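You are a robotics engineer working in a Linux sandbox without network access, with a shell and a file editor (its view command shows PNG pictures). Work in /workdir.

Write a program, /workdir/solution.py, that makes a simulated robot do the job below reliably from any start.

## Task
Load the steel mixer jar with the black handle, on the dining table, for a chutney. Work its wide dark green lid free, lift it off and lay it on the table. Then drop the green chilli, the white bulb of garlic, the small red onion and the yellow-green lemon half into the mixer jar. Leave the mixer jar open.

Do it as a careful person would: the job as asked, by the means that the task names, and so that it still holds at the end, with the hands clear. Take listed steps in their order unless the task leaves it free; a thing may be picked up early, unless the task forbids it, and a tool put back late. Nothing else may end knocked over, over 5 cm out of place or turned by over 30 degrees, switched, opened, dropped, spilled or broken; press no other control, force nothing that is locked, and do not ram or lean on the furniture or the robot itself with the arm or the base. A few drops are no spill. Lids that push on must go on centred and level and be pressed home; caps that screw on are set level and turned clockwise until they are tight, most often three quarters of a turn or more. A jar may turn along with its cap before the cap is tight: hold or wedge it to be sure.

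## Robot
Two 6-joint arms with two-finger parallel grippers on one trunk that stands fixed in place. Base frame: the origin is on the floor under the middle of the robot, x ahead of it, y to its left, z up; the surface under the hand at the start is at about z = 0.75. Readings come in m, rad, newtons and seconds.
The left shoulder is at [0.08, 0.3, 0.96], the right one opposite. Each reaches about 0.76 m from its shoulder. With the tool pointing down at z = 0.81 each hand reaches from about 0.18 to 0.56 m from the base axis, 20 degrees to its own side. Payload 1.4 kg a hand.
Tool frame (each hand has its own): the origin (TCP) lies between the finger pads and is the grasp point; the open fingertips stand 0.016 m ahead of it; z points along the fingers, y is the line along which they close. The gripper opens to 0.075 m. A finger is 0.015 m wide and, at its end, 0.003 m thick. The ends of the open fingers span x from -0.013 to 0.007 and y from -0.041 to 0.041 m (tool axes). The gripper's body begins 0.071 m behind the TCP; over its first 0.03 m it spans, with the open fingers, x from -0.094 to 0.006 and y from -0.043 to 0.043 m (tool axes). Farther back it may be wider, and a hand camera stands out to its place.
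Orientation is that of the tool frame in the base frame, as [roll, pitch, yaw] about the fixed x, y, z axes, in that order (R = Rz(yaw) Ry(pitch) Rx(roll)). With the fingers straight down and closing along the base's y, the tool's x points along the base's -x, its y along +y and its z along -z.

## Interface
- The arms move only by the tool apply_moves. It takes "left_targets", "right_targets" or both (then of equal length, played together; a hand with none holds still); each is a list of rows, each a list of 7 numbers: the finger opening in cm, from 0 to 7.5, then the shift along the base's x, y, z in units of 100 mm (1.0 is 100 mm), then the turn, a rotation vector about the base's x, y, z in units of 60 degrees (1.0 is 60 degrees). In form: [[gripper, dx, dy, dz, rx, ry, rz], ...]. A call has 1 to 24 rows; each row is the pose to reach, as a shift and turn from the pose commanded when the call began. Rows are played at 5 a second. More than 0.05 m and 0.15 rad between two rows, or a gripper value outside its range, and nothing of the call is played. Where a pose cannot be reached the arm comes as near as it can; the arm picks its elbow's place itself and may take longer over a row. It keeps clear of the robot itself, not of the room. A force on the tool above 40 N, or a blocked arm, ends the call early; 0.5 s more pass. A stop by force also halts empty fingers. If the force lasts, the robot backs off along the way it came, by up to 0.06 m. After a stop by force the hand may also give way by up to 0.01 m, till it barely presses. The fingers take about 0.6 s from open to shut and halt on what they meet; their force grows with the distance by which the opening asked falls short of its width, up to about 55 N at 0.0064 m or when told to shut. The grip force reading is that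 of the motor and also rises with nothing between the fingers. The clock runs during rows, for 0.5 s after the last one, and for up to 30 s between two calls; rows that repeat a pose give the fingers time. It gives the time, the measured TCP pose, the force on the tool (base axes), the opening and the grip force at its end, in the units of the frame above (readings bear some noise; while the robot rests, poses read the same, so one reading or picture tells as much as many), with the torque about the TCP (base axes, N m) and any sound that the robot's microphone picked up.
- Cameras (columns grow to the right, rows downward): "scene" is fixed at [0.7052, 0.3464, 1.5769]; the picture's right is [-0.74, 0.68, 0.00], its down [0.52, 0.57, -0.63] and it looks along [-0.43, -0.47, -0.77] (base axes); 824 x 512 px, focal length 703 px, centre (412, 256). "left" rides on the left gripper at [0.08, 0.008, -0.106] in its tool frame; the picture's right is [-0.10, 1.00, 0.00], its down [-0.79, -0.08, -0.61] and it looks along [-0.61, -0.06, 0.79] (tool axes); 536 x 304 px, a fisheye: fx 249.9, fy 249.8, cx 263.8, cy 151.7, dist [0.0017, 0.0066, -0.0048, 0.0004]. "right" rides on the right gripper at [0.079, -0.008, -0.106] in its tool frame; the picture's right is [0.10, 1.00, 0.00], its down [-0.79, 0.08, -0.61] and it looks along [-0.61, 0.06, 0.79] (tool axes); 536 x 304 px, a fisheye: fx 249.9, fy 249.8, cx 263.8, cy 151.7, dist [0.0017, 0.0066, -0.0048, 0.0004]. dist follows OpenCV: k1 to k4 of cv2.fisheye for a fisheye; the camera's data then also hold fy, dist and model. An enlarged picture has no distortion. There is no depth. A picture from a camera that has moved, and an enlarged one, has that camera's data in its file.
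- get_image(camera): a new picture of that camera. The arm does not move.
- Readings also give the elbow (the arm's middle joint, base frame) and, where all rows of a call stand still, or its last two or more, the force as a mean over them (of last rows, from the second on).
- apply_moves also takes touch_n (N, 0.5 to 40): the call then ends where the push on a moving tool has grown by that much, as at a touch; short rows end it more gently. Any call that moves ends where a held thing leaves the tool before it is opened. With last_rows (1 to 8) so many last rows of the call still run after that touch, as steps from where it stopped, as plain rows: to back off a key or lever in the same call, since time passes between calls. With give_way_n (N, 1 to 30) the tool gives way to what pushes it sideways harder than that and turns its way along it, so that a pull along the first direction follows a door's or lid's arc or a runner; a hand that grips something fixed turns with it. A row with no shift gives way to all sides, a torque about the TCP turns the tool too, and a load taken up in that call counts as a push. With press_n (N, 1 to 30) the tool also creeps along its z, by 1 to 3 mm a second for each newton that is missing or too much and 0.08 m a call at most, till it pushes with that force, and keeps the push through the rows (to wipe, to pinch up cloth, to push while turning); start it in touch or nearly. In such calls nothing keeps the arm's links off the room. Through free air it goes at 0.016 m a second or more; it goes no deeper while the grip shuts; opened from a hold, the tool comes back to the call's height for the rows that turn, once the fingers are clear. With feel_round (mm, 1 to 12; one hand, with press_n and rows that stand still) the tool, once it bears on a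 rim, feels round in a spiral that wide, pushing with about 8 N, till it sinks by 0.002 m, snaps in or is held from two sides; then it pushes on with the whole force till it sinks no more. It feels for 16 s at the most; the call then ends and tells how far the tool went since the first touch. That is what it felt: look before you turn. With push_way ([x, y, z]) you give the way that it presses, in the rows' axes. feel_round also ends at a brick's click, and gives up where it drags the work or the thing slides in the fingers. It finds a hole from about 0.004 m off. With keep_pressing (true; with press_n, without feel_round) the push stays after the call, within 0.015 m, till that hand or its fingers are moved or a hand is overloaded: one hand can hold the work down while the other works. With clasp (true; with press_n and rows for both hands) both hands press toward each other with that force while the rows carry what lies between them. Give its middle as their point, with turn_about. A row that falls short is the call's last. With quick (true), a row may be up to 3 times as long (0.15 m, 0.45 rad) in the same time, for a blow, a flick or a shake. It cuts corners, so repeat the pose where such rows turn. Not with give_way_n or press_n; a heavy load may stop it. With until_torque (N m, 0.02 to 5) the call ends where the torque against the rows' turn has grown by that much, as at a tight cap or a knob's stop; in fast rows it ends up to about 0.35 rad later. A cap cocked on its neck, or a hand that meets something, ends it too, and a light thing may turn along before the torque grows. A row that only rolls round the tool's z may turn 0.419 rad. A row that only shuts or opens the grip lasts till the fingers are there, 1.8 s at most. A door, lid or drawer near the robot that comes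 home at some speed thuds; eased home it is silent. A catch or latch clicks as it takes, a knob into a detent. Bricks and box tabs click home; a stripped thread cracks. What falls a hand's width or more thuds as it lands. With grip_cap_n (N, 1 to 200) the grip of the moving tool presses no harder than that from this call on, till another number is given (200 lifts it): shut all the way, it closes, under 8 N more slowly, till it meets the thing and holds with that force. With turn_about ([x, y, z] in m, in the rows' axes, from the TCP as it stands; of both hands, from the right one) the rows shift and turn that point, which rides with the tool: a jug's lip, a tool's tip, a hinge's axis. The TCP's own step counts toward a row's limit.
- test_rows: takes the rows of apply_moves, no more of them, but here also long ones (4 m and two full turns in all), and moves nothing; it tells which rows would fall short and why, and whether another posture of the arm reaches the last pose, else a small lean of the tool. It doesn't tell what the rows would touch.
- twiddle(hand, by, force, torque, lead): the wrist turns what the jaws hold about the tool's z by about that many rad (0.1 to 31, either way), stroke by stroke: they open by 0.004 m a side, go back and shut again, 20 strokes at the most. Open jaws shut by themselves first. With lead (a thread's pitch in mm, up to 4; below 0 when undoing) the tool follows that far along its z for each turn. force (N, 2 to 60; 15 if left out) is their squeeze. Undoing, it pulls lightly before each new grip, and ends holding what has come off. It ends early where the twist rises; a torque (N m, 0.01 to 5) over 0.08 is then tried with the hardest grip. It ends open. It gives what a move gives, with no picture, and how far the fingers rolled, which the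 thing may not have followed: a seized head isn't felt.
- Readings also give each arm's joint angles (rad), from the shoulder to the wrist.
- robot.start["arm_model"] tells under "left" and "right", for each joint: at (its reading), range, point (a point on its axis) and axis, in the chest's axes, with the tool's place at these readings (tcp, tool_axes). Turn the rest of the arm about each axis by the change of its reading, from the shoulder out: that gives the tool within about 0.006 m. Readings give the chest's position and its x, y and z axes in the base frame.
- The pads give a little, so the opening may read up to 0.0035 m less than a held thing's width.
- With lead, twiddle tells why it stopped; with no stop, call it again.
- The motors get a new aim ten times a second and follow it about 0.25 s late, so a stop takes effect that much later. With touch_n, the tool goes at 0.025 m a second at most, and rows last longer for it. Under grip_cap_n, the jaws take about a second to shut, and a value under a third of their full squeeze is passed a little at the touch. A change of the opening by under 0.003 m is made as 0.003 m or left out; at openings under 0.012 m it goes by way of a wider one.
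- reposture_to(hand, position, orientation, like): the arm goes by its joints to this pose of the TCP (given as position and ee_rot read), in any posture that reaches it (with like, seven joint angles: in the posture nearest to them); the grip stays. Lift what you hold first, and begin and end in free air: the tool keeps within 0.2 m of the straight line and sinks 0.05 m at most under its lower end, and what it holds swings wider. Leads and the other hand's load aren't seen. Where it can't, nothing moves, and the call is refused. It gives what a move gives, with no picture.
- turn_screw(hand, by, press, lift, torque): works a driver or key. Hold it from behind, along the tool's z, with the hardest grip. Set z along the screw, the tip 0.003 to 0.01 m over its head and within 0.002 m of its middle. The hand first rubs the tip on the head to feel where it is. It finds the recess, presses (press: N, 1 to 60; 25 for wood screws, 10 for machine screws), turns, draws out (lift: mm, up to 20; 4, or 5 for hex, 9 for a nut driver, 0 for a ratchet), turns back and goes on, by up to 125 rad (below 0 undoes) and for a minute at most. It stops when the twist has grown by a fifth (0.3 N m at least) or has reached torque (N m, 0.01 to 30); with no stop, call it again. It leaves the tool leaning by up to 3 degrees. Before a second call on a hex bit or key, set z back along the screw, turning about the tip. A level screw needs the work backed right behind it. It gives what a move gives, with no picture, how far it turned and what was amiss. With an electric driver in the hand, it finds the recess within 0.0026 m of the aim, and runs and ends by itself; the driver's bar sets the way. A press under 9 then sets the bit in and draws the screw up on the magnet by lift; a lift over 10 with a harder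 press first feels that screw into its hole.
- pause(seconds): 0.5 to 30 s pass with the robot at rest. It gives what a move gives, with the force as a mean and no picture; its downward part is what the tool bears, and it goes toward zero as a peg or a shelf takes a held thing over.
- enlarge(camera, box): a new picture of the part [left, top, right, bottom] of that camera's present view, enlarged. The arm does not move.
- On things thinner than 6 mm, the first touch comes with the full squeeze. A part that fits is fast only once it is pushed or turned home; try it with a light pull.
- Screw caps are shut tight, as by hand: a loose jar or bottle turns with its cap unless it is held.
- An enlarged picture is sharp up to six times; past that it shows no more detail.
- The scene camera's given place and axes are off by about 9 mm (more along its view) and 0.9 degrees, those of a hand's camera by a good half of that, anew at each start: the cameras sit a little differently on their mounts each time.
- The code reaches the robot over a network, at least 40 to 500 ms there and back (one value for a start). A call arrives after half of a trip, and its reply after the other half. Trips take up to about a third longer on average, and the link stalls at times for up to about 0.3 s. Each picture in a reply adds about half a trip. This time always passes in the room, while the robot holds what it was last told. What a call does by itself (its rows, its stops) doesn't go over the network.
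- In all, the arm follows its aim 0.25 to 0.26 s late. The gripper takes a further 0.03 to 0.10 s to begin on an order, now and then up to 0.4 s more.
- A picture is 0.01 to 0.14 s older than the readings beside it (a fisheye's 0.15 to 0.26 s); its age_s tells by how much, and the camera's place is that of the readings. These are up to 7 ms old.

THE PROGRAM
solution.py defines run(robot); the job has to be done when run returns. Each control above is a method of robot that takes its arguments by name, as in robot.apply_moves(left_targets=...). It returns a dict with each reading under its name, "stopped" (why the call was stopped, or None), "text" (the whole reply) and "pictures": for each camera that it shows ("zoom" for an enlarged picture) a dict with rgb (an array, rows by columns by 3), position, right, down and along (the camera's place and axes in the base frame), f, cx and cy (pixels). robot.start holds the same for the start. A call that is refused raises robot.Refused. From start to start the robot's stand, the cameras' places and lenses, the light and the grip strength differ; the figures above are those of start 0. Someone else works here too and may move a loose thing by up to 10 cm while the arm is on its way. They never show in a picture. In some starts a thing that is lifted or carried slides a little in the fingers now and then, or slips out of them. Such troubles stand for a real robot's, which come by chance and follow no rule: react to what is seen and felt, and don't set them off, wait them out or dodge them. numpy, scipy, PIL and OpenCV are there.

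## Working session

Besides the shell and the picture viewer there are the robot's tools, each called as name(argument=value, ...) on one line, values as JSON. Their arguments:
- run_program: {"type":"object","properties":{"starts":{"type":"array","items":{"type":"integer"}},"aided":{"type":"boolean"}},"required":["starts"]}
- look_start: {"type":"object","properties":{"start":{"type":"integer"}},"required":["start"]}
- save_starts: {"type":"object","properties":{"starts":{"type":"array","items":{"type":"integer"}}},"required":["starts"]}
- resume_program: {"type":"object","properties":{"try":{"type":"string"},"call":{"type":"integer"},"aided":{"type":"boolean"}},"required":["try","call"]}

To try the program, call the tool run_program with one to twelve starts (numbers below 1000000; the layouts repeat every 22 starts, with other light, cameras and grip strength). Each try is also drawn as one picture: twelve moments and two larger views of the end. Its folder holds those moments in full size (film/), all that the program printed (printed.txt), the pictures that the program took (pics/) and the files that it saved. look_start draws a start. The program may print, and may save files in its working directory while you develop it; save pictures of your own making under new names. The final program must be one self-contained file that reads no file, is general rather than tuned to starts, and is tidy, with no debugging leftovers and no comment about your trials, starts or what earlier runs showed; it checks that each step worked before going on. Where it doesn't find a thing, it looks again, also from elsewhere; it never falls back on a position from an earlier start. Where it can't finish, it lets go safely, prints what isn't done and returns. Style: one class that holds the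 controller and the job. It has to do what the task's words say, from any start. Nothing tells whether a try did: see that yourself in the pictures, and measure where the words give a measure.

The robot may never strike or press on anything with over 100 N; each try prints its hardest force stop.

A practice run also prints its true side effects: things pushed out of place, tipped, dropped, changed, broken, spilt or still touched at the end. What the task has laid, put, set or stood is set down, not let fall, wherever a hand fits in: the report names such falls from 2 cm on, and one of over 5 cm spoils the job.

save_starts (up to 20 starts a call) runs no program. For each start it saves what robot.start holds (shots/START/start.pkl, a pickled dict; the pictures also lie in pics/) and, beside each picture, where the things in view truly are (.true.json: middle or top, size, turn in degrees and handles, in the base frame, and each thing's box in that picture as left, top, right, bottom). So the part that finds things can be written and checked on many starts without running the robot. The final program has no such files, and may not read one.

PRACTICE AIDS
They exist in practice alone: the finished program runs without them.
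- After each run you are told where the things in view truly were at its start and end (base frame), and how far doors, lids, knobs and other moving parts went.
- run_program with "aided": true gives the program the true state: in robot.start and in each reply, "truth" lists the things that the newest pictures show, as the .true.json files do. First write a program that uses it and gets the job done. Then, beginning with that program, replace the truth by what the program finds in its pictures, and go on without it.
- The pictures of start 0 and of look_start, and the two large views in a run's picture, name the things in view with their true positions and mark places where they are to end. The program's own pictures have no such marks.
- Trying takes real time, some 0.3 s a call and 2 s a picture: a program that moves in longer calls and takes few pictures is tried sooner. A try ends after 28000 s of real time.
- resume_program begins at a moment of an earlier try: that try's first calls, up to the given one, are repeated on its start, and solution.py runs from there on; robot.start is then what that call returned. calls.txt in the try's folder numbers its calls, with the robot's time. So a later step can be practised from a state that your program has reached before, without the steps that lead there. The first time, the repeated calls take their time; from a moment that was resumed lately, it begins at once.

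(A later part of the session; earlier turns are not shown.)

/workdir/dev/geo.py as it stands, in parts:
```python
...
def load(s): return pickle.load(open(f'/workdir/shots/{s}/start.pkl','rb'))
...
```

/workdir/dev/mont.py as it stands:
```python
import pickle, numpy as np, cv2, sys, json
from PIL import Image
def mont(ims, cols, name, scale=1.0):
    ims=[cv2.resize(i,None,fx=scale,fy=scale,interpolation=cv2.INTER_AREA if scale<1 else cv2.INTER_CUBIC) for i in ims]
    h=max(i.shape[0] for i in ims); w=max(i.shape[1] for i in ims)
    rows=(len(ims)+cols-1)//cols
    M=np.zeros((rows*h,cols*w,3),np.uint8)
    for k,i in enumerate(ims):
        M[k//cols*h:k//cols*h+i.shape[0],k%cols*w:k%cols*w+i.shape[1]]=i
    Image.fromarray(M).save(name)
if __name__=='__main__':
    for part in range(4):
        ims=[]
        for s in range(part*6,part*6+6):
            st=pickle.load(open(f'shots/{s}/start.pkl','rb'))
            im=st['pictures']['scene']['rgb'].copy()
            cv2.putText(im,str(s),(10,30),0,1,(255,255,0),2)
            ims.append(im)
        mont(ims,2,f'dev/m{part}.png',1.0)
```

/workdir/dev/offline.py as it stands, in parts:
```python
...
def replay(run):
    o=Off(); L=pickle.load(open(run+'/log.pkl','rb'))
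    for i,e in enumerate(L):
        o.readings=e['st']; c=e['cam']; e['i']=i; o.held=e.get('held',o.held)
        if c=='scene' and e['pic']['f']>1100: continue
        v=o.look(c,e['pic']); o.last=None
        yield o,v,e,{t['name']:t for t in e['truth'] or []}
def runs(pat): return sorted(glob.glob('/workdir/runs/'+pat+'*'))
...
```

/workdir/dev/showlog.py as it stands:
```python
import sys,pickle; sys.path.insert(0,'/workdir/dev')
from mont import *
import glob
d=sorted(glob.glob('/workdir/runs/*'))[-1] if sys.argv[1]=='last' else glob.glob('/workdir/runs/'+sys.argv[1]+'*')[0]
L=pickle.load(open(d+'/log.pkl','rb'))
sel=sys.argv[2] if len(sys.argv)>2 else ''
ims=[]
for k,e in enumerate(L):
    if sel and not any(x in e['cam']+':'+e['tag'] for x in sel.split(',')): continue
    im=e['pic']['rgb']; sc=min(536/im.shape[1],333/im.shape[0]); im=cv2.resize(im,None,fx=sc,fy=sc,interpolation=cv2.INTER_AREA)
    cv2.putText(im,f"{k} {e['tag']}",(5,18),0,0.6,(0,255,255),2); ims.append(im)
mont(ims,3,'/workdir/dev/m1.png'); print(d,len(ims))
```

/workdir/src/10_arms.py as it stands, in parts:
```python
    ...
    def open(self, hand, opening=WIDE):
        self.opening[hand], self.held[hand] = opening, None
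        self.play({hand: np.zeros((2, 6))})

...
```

View /workdir/runs/007_start1/film.png

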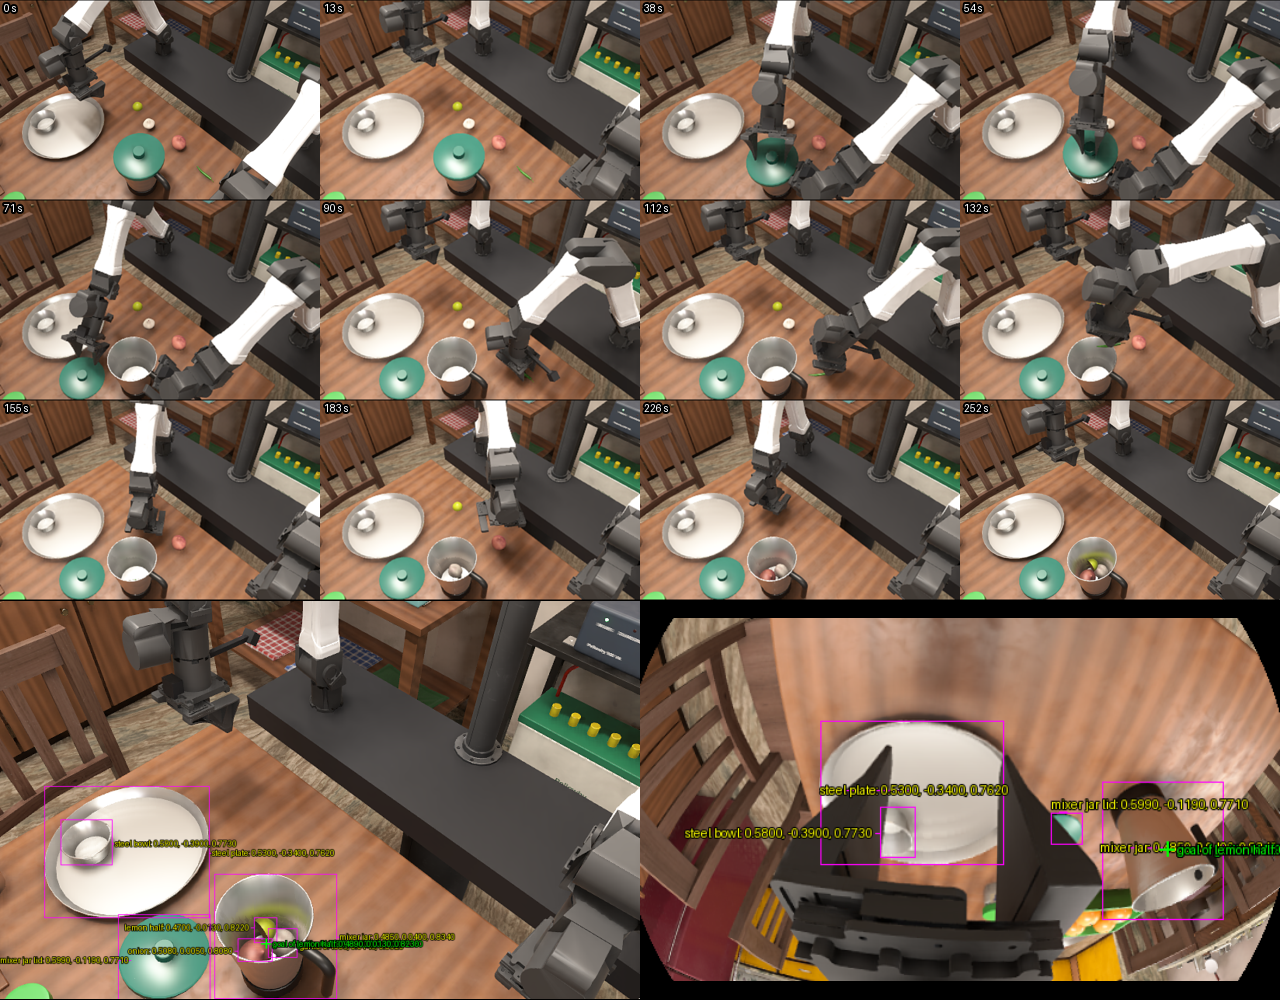

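```bash
cd /workdir && cut -c1-210 runs/007_start1/moves.txt | sed -n 1,95p | grep -v PIC | sed 's/open_jar\.//'
```

```text
2 t3 survey.lookouts.park.travel l n6 g7.5 d[-98.5, 30.3, 65.7]  -> [301.8, 330.0, 949.7] F[2.7, -0.3, 1.8] w75.0  
3 t6 survey.lookouts.travel r n8 g7.5 d[-116.9, 139.7, 85.8]  -> [278.9, -160.8, 966.1] F[0.8, 0.3, -2.1] w75.0  
5 t8 survey.lookouts.park.travel l n2 g7.5 d[-1.7, -0.1, 0.4]  -> [300.8, 330.8, 949.9] F[3.2, -0.8, 0.8] w75.0  
6 t10 survey.lookouts.travel r n6 g7.5 d[141.1, -29.2, 23.8]  -> [415.9, -188.1, 993.5] F[-3.5, -0.4, -1.7] w75.0  
8 t13 survey.park.travel r n8 g7.5 d[-115.9, -141.9, -43.5]  -> [308.0, -331.3, 949.9] F[2.2, -0.1, 1.3] w75.0  
9 t16 hold_jar.face_jar.travel l n10 g7.5 d[63.3, -237.2, 20.2]  -> [357.8, 93.6, 970.4] F[-2.9, 2.9, -1.8] w75.0  
12 t20 hold_jar.travel l n8 g6.0 d[86.6, 120.8, -100.8]  -> [445.0, 213.0, 869.6] F[-7.5, -0.8, 0.1] w60.1  
14 t23 hold_jar.close_in.go l n5 g6.0 d[12.6, -56.3, -23.5]  -> [458.6, 157.1, 848.6] F[-1.8, 1.1, 0.7] w60.1  
16 t25 hold_jar.close_in.go l n4 g6.0 d[15.0, -44.1, 0.1]  -> [472.8, 114.3, 847.6] F[-4.7, 0.7, 1.8] w60.1  
18 t28 hold_jar.grip l n4 g0.0 d[0.0, 0.0, 0.0] {'grip_cap_n': 200} -> [473.3, 112.4, 847.9] F[-4.0, 1.6, -0.4] w16.6  
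19 t31 take_knob.travel r n12 g7.5 d[101.0, 294.8, 33.5]  -> [402.2, -39.2, 983.0] F[-3.6, -2.3, -1.7] w75.0  
21 t33 take_knob.close_in.go r n5 g7.5 d[57.1, 26.6, -27.7]  -> [459.0, -10.0, 955.8] F[-3.5, -2.1, 0.0] w75.0  
23 t36 take_knob.close_in.go r n4 g7.5 d[32.3, 22.3, -14.5]  -> [492.6, 11.7, 943.3] F[-2.0, -1.8, 0.2] w75.0  
25 t38 take_knob.touch_down r n6 g7.5 d[0.0, 0.0, 0.0] {'press_n': 1.5, 'push_way': [0, 0, -1]} -> [498.1, 15.8, 936.1] F[0.5, 0.4, 2.5] w75.0  
26 t40 take_knob.touch_down r n6 g7.5 d[0.0, 0.0, 0.0] {'press_n': 1.5, 'push_way': [0, 0, -1]} -> [501.6, 18.1, 935.5] F[0.8, 2.2, 2.7] w75.0  
27 t42 take_knob.grip r n4 g0.0 d[0.0, 0.0, 0.0] {'grip_cap_n': 200} -> [500.0, 19.7, 934.5] F[0.1, 0.2, 2.4] w30.9  
28 t43 pull_lid l n1 g0.0 d[-0.0, -0.0, -4.0]  -> [473.3, 111.2, 847.6] F[-3.0, 2.2, 2.4] w16.4  
28 t43 pull_lid r n1 g0.0 d[-0.0, -0.0, 10.0]  -> [499.6, 19.9, 935.1] F[0.3, 0.2, -1.6] w30.9  
29 t44 pull_lid l n1 g0.0 d[0.2, 0.5, -3.6]  -> [472.8, 109.1, 847.0] F[-1.9, 0.7, 2.5] w16.4  
29 t44 pull_lid r n1 g0.0 d[0.2, -0.1, 10.0]  -> [498.5, 16.9, 935.7] F[-3.6, -1.7, -5.2] w30.9  
30 t45 pull_lid l n1 g0.0 d[0.5, 1.7, -3.2]  -> [469.6, 105.4, 845.9] F[-2.6, -1.2, 2.8] w16.4  
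30 t45 pull_lid r n1 g0.0 d[0.9, 1.7, 10.0]  -> [495.8, 14.3, 937.0] F[-5.1, -2.4, -6.5] w30.9  
31 t46 pull_lid l n1 g0.0 d[2.5, 4.0, -2.4]  -> [470.0, 106.1, 845.0] F[-7.5, -0.8, 2.4] w16.4  
31 t46 pull_lid r n1 g0.0 d[2.5, 3.2, 10.0]  -> [496.3, 15.6, 937.6] F[-6.4, -4.2, -8.4] w30.9  
32 t47 pull_lid l n1 g0.0 d[2.2, 3.5, -1.8]  -> [470.5, 105.3, 844.1] F[-5.9, -3.0, 3.5] w16.4  
32 t47 pull_lid r n1 g0.0 d[2.2, 2.5, 10.0]  -> [496.7, 15.6, 938.6] F[-5.6, -2.9, -10.6] w30.9  
33 t48 pull_lid l n1 g0.0 d[1.9, 4.0, -1.1]  -> [471.6, 105.5, 844.5] F[-5.9, -3.8, 3.8] w16.4  
33 t48 pull_lid r n1 g0.0 d[2.0, 2.5, 10.0]  -> [497.0, 16.2, 940.8] F[-5.8, -4.3, -11.0] w30.9  
34 t49 pull_lid l n1 g0.0 d[1.3, 3.9, -1.4]  -> [472.8, 107.0, 846.4] F[-6.2, -3.4, 6.1] w16.4  
34 t49 pull_lid r n1 g0.0 d[1.8, 2.1, 10.0]  -> [497.8, 17.8, 944.4] F[-5.3, -2.3, -11.6] w30.9  
35 t50 pull_lid l n1 g0.0 d[0.5, 3.0, -2.7]  -> [479.0, 117.0, 841.7] F[-4.4, -0.9, 3.7] w16.4 pop 
35 t50 pull_lid r n1 g0.0 d[1.3, 1.1, 10.0]  -> [505.4, 24.9, 982.4] F[1.9, 1.1, -2.2] w30.9 pop 
36 t52 pull_lid.shift l n2 g0.0 d[-9.2, -20.6, 20.2]  -> [476.3, 108.1, 847.6] F[2.8, 0.0, 1.3] w16.4  
37 t53 pull_lid.go r n2 g0.0 d[-5.4, -5.3, -3.0]  -> [499.5, 20.5, 984.7] F[4.6, 4.2, 0.7] w30.9  
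38 t54 pull_lid.go r n2 g0.0 d[0.5, -0.8, -5.2]  -> [499.9, 19.8, 982.9] F[1.5, 1.9, 0.0] w30.9  
39 t58 lay_lid r n15 g0.0 d[100.1, -139.8, -166.9]  -> [600.6, -119.9, 826.6] F[0.4, 1.4, 1.5] w30.9  
40 t60 lay_lid.touch_down r n6 g0.0 d[0.0, 0.0, 0.0] {'press_n': 1.5, 'push_way': [0, 0, -1]} -> [600.6, -119.9, 809.2] F[0.3, -0.2, 1.8] w30.9  
41 t62 lay_lid.touch_down r n6 g0.0 d[0.0, 0.0, 0.0] {'press_n': 1.5, 'push_way': [0, 0, -1]} -> [601.5, -119.4, 792.6] F[0.2, -0.3, 1.6] w30.9  
42 t64 lay_lid.touch_down r n6 g0.0 d[0.0, 0.0, 0.0] {'press_n': 1.5, 'push_way': [0, 0, -1]} -> [602.1, -119.6, 776.6] F[-1.3, 0.4, 2.2] w30.9  
43 t66 lay_lid.touch_down r n6 g0.0 d[0.0, 0.0, 0.0] {'press_n': 1.5, 'push_way': [0, 0, -1]} -> [606.0, -118.5, 776.6] F[-3.6, -1.1, 4.0] w30.9  
44 t68 lay_lid.open r n2 g6.0 d[0.0, 0.0, 0.0]  -> [605.8, -118.5, 774.8] F[-3.1, -0.3, 3.7] w59.8  
45 t69 lay_lid.shift r n4 g6.0 d[-46.7, -15.6, 49.8]  -> [557.4, -134.9, 809.7] F[1.3, 0.8, -0.8] w59.8  
47 t71 release_jar.open l n2 g6.0 d[0.0, 0.0, 0.0]  -> [475.3, 110.8, 844.7] F[0.9, 1.1, -0.9] w59.8  
48 t73 release_jar.shift l n6 g6.0 d[-34.1, 83.3, 15.0]  -> [443.2, 196.3, 858.6] F[4.2, -0.3, -1.1] w59.8  
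50 t77 park.travel r n13 g6.0 d[-257.3, -194.9, 140.2]  -> [296.7, -328.8, 948.3] F[1.1, 1.1, -1.8] w59.8  
51 t78 pick.park.travel r n2 g6.0 d[3.3, -1.2, 1.7]  -> [298.8, -330.7, 950.7] F[-0.7, 0.8, -2.5] w59.8  
52 t81 pick.travel l n9 g4.5 d[-121.7, -47.2, 26.4]  -> [318.7, 149.8, 887.7] F[-2.2, 1.7, -1.1] w44.9  
54 t84 pick.close_in.go l n5 g4.5 d[-6.3, -14.6, -62.7]  -> [315.1, 132.2, 828.2] F[-0.4, 0.5, 2.6] w44.9  
55 t85 pick.close_in.go l n2 g4.5 d[-2.7, 3.0, -3.2]  -> [312.0, 136.1, 824.6] F[0.2, -0.1, 0.7] w44.9  
57 t87 pick.close_in.go l n4 g4.5 d[-2.6, 3.0, -48.6]  -> [309.9, 137.3, 776.8] F[-1.1, -0.5, 1.9] w44.9  
59 t89 pick.close_in.go l n2 g4.5 d[-1.6, 4.9, -0.8]  -> [306.2, 143.6, 773.3] F[1.2, -0.6, 0.4] w44.9  
60 t90 pick.close_in.go l n2 g4.5 d[2.1, -1.4, 2.7]  -> [307.8, 144.3, 773.7] F[0.7, -2.8, -0.5] w44.9  
62 t92 pick.touch_down l n6 g4.5 d[0.0, 0.0, 0.0] {'press_n': 1.5, 'push_way': [0, 0, -1]} -> [310.4, 141.9, 771.4] F[-0.8, -0.5, 0.7] w44.9  
64 t97 pick.grip l n4 g0.0 d[0.0, 0.0, 0.0] {'grip_cap_n': 12} -> [309.5, 142.8, 770.4] F[-0.8, -0.1, 1.4] w6.3  
65 t99 pick.shift l n5 g0.0 d[0.0, 0.0, 70.0]  -> [306.3, 146.4, 833.6] F[-1.2, 1.2, -1.0] w6.3  
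66 t102 drop.face_jar.travel l n10 g0.0 d[51.4, -54.6, 136.4]  -> [358.3, 89.1, 968.5] F[0.0, -0.1, -1.6] w6.3  
68 t104 open l n2 g7.5 d[0.0, 0.0, 0.0]  -> [359.3, 89.8, 970.7] F[0.4, 0.3, -1.6] w74.5 thud 
69 t105 open r n2 g7.5 d[0.0, 0.0, 0.0]  -> [299.8, -331.1, 951.9] F[-0.7, 0.3, -0.9] w74.8  
71 t107 pick.park.travel r n2 g7.5 d[0.2, 1.1, -1.9]  -> [300.4, -330.4, 951.8] F[0.4, -0.5, 0.2] w74.8  
72 t109 pick.travel l n6 g4.5 d[-42.5, 46.3, -105.1]  -> [318.6, 135.4, 869.3] F[-1.4, -0.1, -1.0] w47.7  
74 t112 pick.close_in.go l n5 g4.5 d[33.1, -41.8, -54.6]  -> [348.1, 95.0, 815.0] F[-2.2, 2.6, 2.3] w44.5  
75 t113 pick.close_in.go l n2 g4.5 d[3.6, -1.4, -0.3]  -> [351.4, 94.1, 814.2] F[-1.3, 2.3, 1.0] w44.5  
77 t115 pick.close_in.go l n4 g4.5 d[13.2, -13.0, -41.3]  -> [365.7, 81.1, 774.5] F[-2.5, 2.7, 1.6] w44.5  
79 t117 pick.close_in.go l n2 g4.5 d[-6.6, 3.2, -1.6]  -> [365.8, 80.6, 774.7] F[2.3, -0.7, 1.7] w44.5  
80 t118 pick.close_in.go l n2 g4.5 d[-6.7, 3.7, -1.8]  -> [364.4, 80.7, 775.1] F[3.7, -2.1, 0.9] w44.5  
82 t120 pick.touch_down l n6 g4.5 d[0.0, 0.0, 0.0] {'press_n': 1.5, 'push_way': [0, 0, -1]} -> [364.4, 80.8, 774.7] F[2.8, -0.6, 4.0] w44.5  
84 t125 pick.grip l n4 g0.0 d[0.0, 0.0, 0.0] {'grip_cap_n': 12} -> [360.5, 77.3, 774.2] F[-0.4, 0.9, 3.4] w6.1  
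85 t127 pick.shift l n5 g0.0 d[-29.2, 22.1, 59.7]  -> [326.4, 106.2, 823.5] F[2.4, -2.4, -1.1] w6.1  
86 t129 drop.face_jar.travel l n7 g0.0 d[31.3, -14.4, 146.5]  -> [354.8, 94.7, 972.0] F[-4.3, 1.9, -2.3] w6.1  
```

```bash
cd /workdir/dev && cat > tl.py <<'EOF'
import sys,pickle,glob,numpy as np
for d in sorted(glob.glob('/workdir/runs/'+sys.argv[1]+'*')):
    L=pickle.load(open(d+'/log.pkl','rb')); last={}
    print(d)
    for i,e in enumerate(L):
        for t in e['truth'] or []:
            if len(sys.argv)>2 and not any(x in t['name'] for x in sys.argv[2].split(',')): continue
            c=np.array(t['centre']); y=t.get('yaw',0)
            if t['name']=='mixer jar': c=c-0.027*np.array([np.cos(np.radians(y)),np.sin(np.radians(y)),0])
            if t['name'] in last and (np.linalg.norm(c-last[t['name']][0])>0.002 or abs(y-last[t['name']][1])>2):
                print(' ',i,'call',e['n'],e['tag'],t['name'],(c*1000).round(),y,'by',((c-last[t['name']][0])*1000).round())
                last[t['name']]=(c,y)
            last.setdefault(t['name'],(c,y))
EOF
python tl.py 007 mixer; python showlog.py 007 drop
```

```text
/workdir/runs/007_start1
  11 call 20 open_jar.take_knob.close_in.note_knob mixer jar [491.  19. 836.] 100.0 by [21. -1.  2.]
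  11 call 20 open_jar.take_knob.close_in.note_knob mixer jar lid [494.  20. 932.] 100.0 by [24.  0.  2.]
  14 call 46 open_jar.lay_lid mixer jar [493.  14. 836.] 100.0 by [ 2. -5.  0.]
  14 call 46 open_jar.lay_lid mixer jar lid [ 599. -119.  771.] 81.0 by [ 105. -139. -161.]
  15 call 49 open_jar.release_jar mixer jar [489.  13. 834.] 99.0 by [-3. -1. -2.]
/workdir/runs/007_start1 21
```

View /workdir/dev/m1.png

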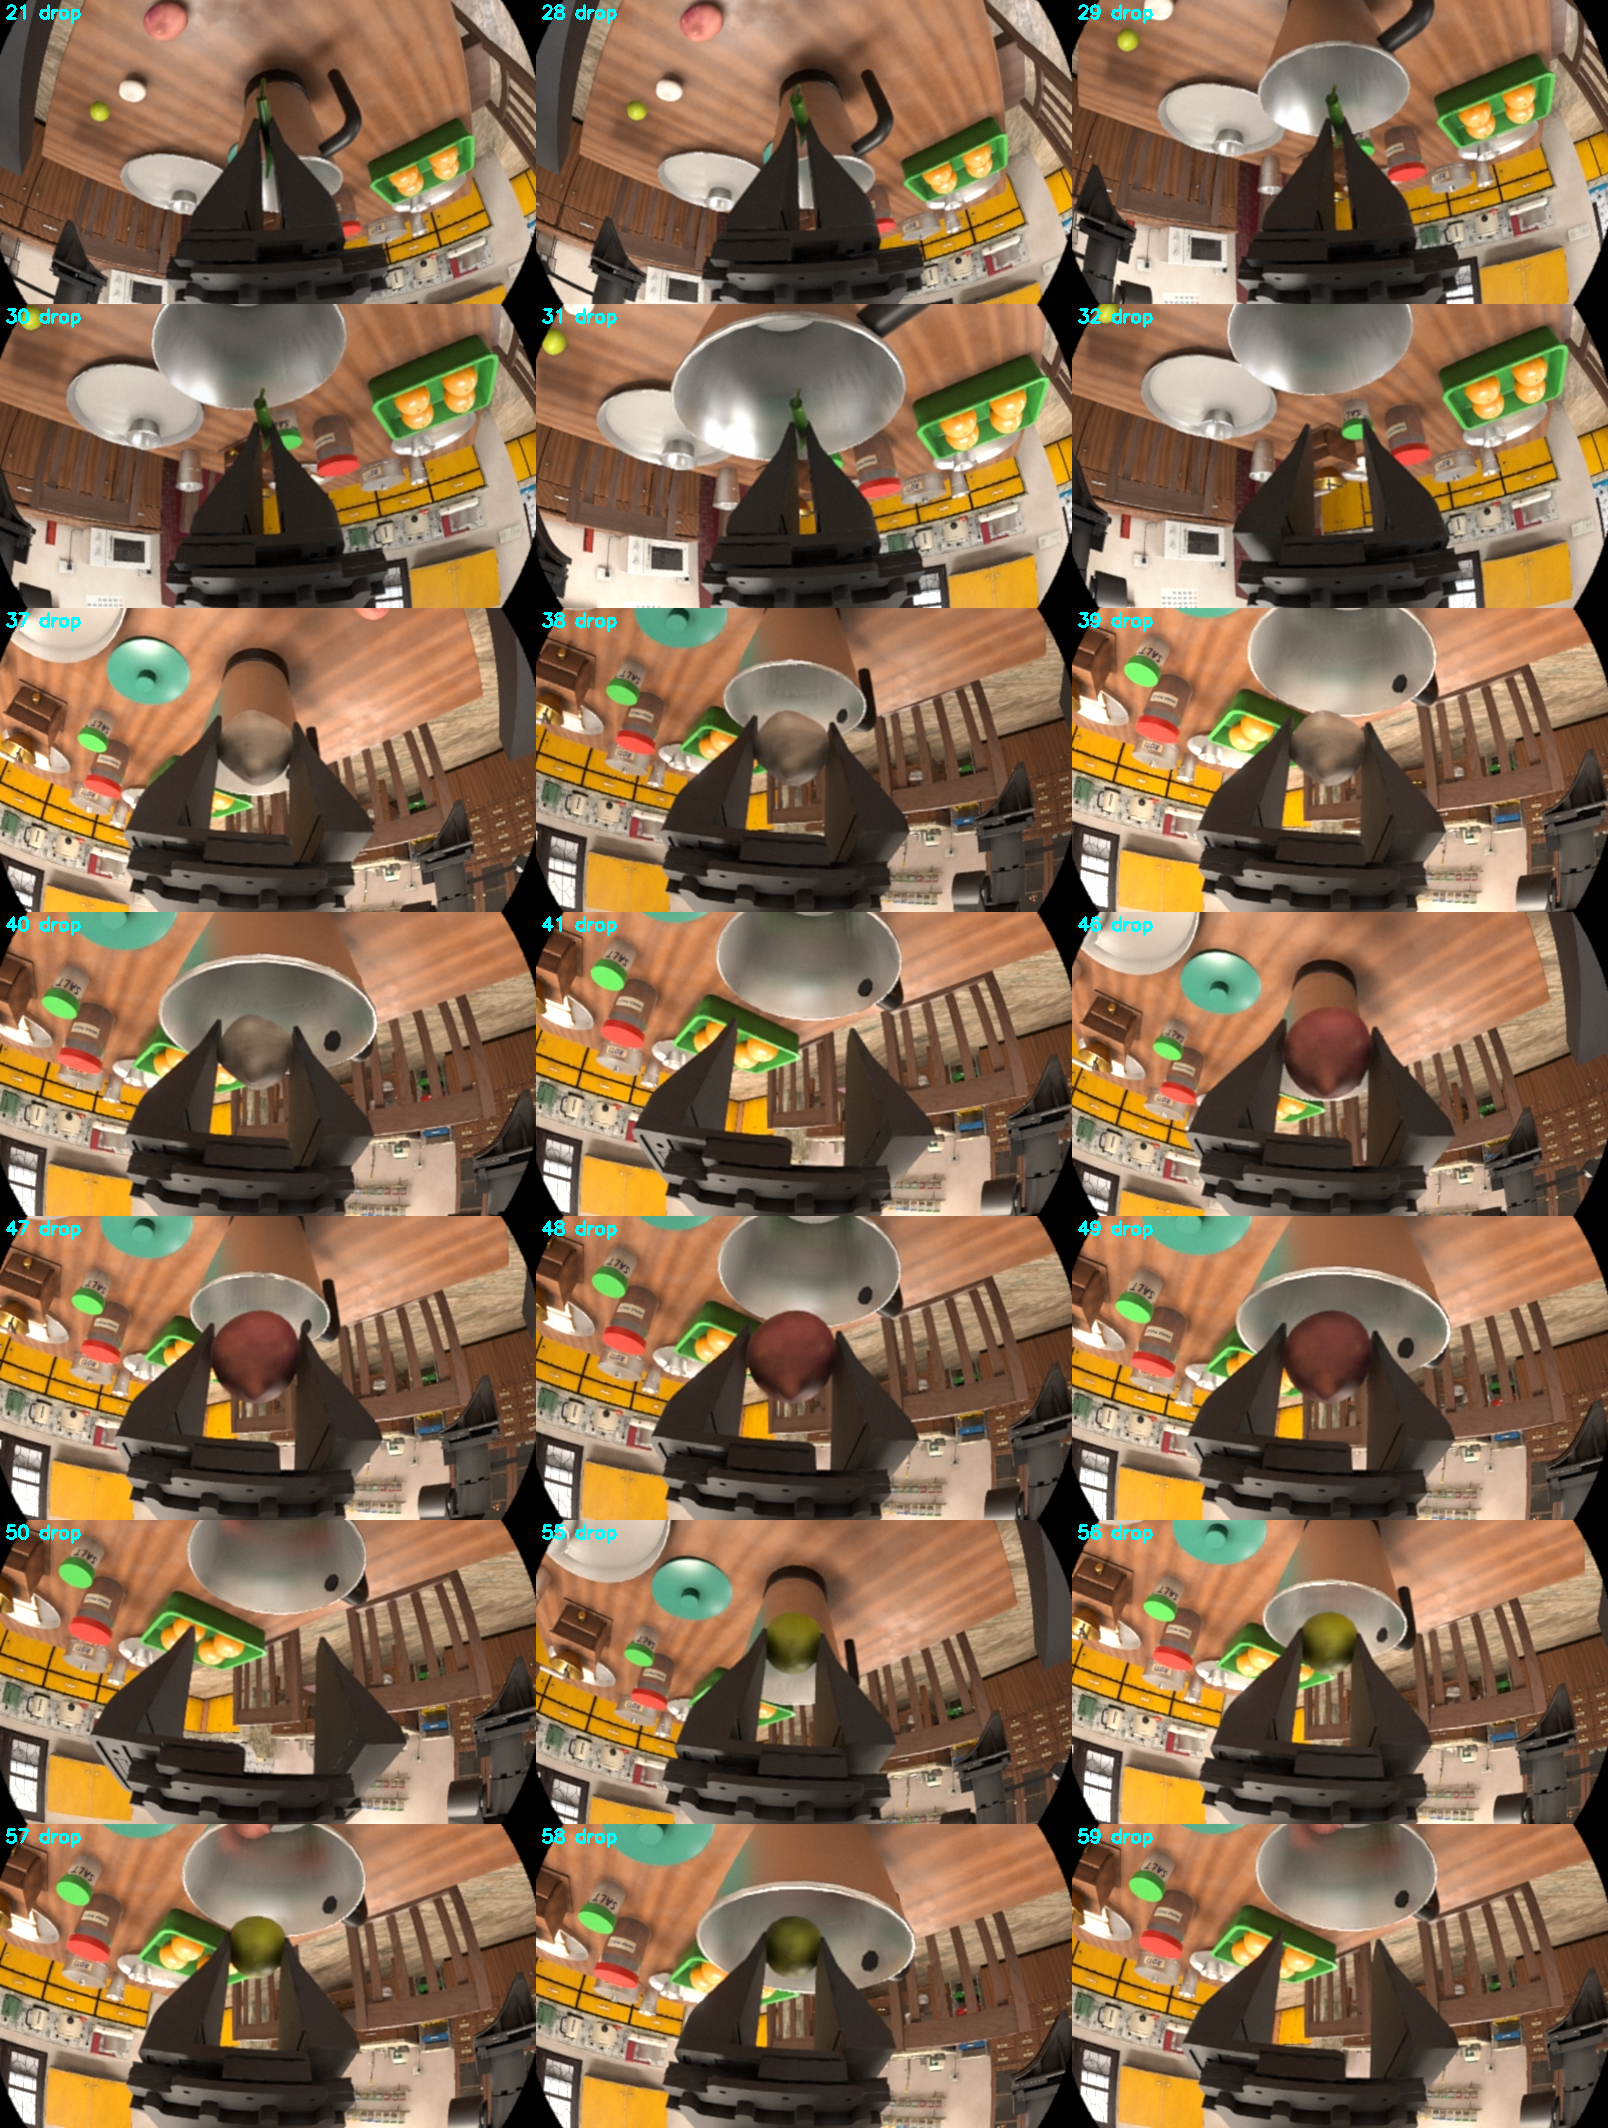

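```bash
cd /workdir && cut -c1-200 runs/007_start1/moves.txt | sed -n '96,$p' | grep -E "grip|touch|open|shift" ; cat > dev/t_col.py <<'EOF'
from offline import *
for o,v,e,T in replay(runs('007')[0]):
    if e['i'] in (29,39,58):
        r=v.red[:110].ravel()
        c={29:(262,70),39:(262,50),58:(262,82)}[e['i']]
        for dx,dy in((0,0),(-40,0),(40,0),(0,-25),(0,-45),(-70,-40)):
            y,x=max(c[1]+dy,0),c[0]+dx
            print(e['i'],dx,dy,np.array([v.red[y,x],v.blue[y,x],v.light[y,x]])*100,end=' | ')
        print()
print(o.wood['left']*100,o.wood['right']*100)
EOF
cd dev; python t_col.py
```

```text
95 t139 drop.open l n2 g3.1 d[0.0, 0.0, 0.0]  -> [494.0, 8.4, 944.2] F[4.6, -3.7, 1.4] w31.1 thud 
96 t141 drop.shift l n3 g3.1 d[0.0, 0.0, 50.0]  -> [494.1, 8.9, 1007.1] F[-6.8, 3.9, -3.0] w31.1  
106 t156 pick.touch_down r n6 g7.5 d[0.0, 0.0, 0.0] {'press_n': 1.5, 'push_way': [0, 0, -1]} -> [309.7, -127.7, 773.5] F[-0.5, 0.5, 1.6] w74.8  
107 t158 pick.touch_down r n6 g7.5 d[0.0, 0.0, 0.0] {'press_n': 1.5, 'push_way': [0, 0, -1]} -> [309.8, -127.4, 767.0] F[-0.3, -0.3, 3.1] w74.8  
108 t160 pick.touch_down r n6 g7.5 d[0.0, 0.0, 0.0] {'press_n': 1.5, 'push_way': [0, 0, -1]} -> [309.9, -127.5, 766.9] F[-1.9, -0.7, 5.1] w74.8  
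110 t164 pick.grip r n4 g0.0 d[0.0, 0.0, 0.0] {'grip_cap_n': 15} -> [312.1, -129.4, 766.6] F[-1.2, -0.8, 5.3] w42.2  
111 t166 pick.shift r n5 g0.0 d[0.0, 0.0, 70.0]  -> [306.5, -132.8, 823.8] F[0.3, -0.1, -2.5] w42.2  
120 t176 drop.open r n2 g6.7 d[0.0, 0.0, 0.0]  -> [484.4, -2.8, 929.7] F[-4.2, -2.2, -0.5] w67.2 thud 
121 t178 drop.shift r n3 g6.7 d[0.0, 0.0, 50.0]  -> [485.4, -2.5, 981.2] F[-6.0, -3.5, -2.4] w67.2  
131 t191 pick.touch_down r n6 g7.5 d[0.0, 0.0, 0.0] {'press_n': 1.5, 'push_way': [0, 0, -1]} -> [288.0, 1.7, 774.3] F[-0.9, -2.3, 2.5] w75.0  
132 t193 pick.touch_down r n6 g7.5 d[0.0, 0.0, 0.0] {'press_n': 1.5, 'push_way': [0, 0, -1]} -> [288.2, 1.8, 769.1] F[0.2, -0.3, 3.8] w75.0  
134 t196 pick.grip r n4 g0.0 d[0.0, 0.0, 0.0] {'grip_cap_n': 15} -> [290.7, 0.7, 768.3] F[-0.4, -1.5, 3.0] w50.8  
135 t198 pick.shift r n5 g0.0 d[0.0, 0.0, 70.0]  -> [285.2, -4.1, 822.9] F[-0.1, -0.7, -3.0] w50.8  
146 t211 drop.open r n2 g7.5 d[0.0, 0.0, 0.0]  -> [483.7, -6.3, 932.6] F[4.7, 3.2, 1.4] w74.8 thud 
147 t213 drop.shift r n3 g7.5 d[0.0, 0.0, 50.0]  -> [485.8, -5.1, 993.3] F[-10.3, -7.1, -5.9] w74.8  
157 t226 pick.touch_down r n6 g7.0 d[0.0, 0.0, 0.0] {'press_n': 1.5, 'push_way': [0, 0, -1]} -> [277.2, -224.9, 772.4] F[-1.0, -1.8, 1.9] w68.9  
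159 t230 pick.grip r n4 g0.0 d[0.0, 0.0, 0.0] {'grip_cap_n': 12} -> [276.3, -226.0, 770.6] F[0.4, 0.0, 1.6] w30.2  
160 t232 pick.shift r n5 g0.0 d[0.0, 0.0, 70.0]  -> [274.1, -226.4, 835.9] F[0.3, -0.4, -2.2] w30.2  
170 t244 drop.open r n2 g5.5 d[0.0, 0.0, 0.0]  -> [481.9, -5.3, 924.3] F[-0.3, 0.2, -0.4] w55.2  
171 t246 drop.shift r n3 g5.5 d[0.0, 0.0, 50.0]  -> [482.8, -4.8, 984.0] F[-5.6, -5.0, -2.3] w55.2  
29 0 0 [-26.7  17.1 -26.4] | 29 -40 0 [-27.8  19.4 -18.4] | 29 40 0 [-27.7  18.4 -21.2] | 29 0 -25 [-24.9  17.2  -2.4] | 29 0 -45 [  5.4  -3.9 -67.3] | 29 -70 -40 [-3.4  2.4 -1.6] | 
39 0 0 [-30.1  21.   -6.3] | 39 -40 0 [-28.4  19.8  -9.9] | 39 40 0 [-29.2  19.4 -21.6] | 39 0 -25 [-31.6  17.6 -22.2] | 39 0 -45 [-32.6  16.5 -46.7] | 39 -70 -40 [-27.4  21.6  35.8] | 
58 0 0 [-20.2  18.4 -27.9] | 58 -40 0 [-28.   20.8 -26. ] | 58 40 0 [-18.7  16.6 -49.9] | 58 0 -25 [-18.2  13.7   5.7] | 58 0 -45 [  5.7  -5.5 -31. ] | 58 -70 -40 [-1.  -4.7  8.5] | 
[ 31.  -24.4 499. ] [ 35.8 -30.3 496.4]
```

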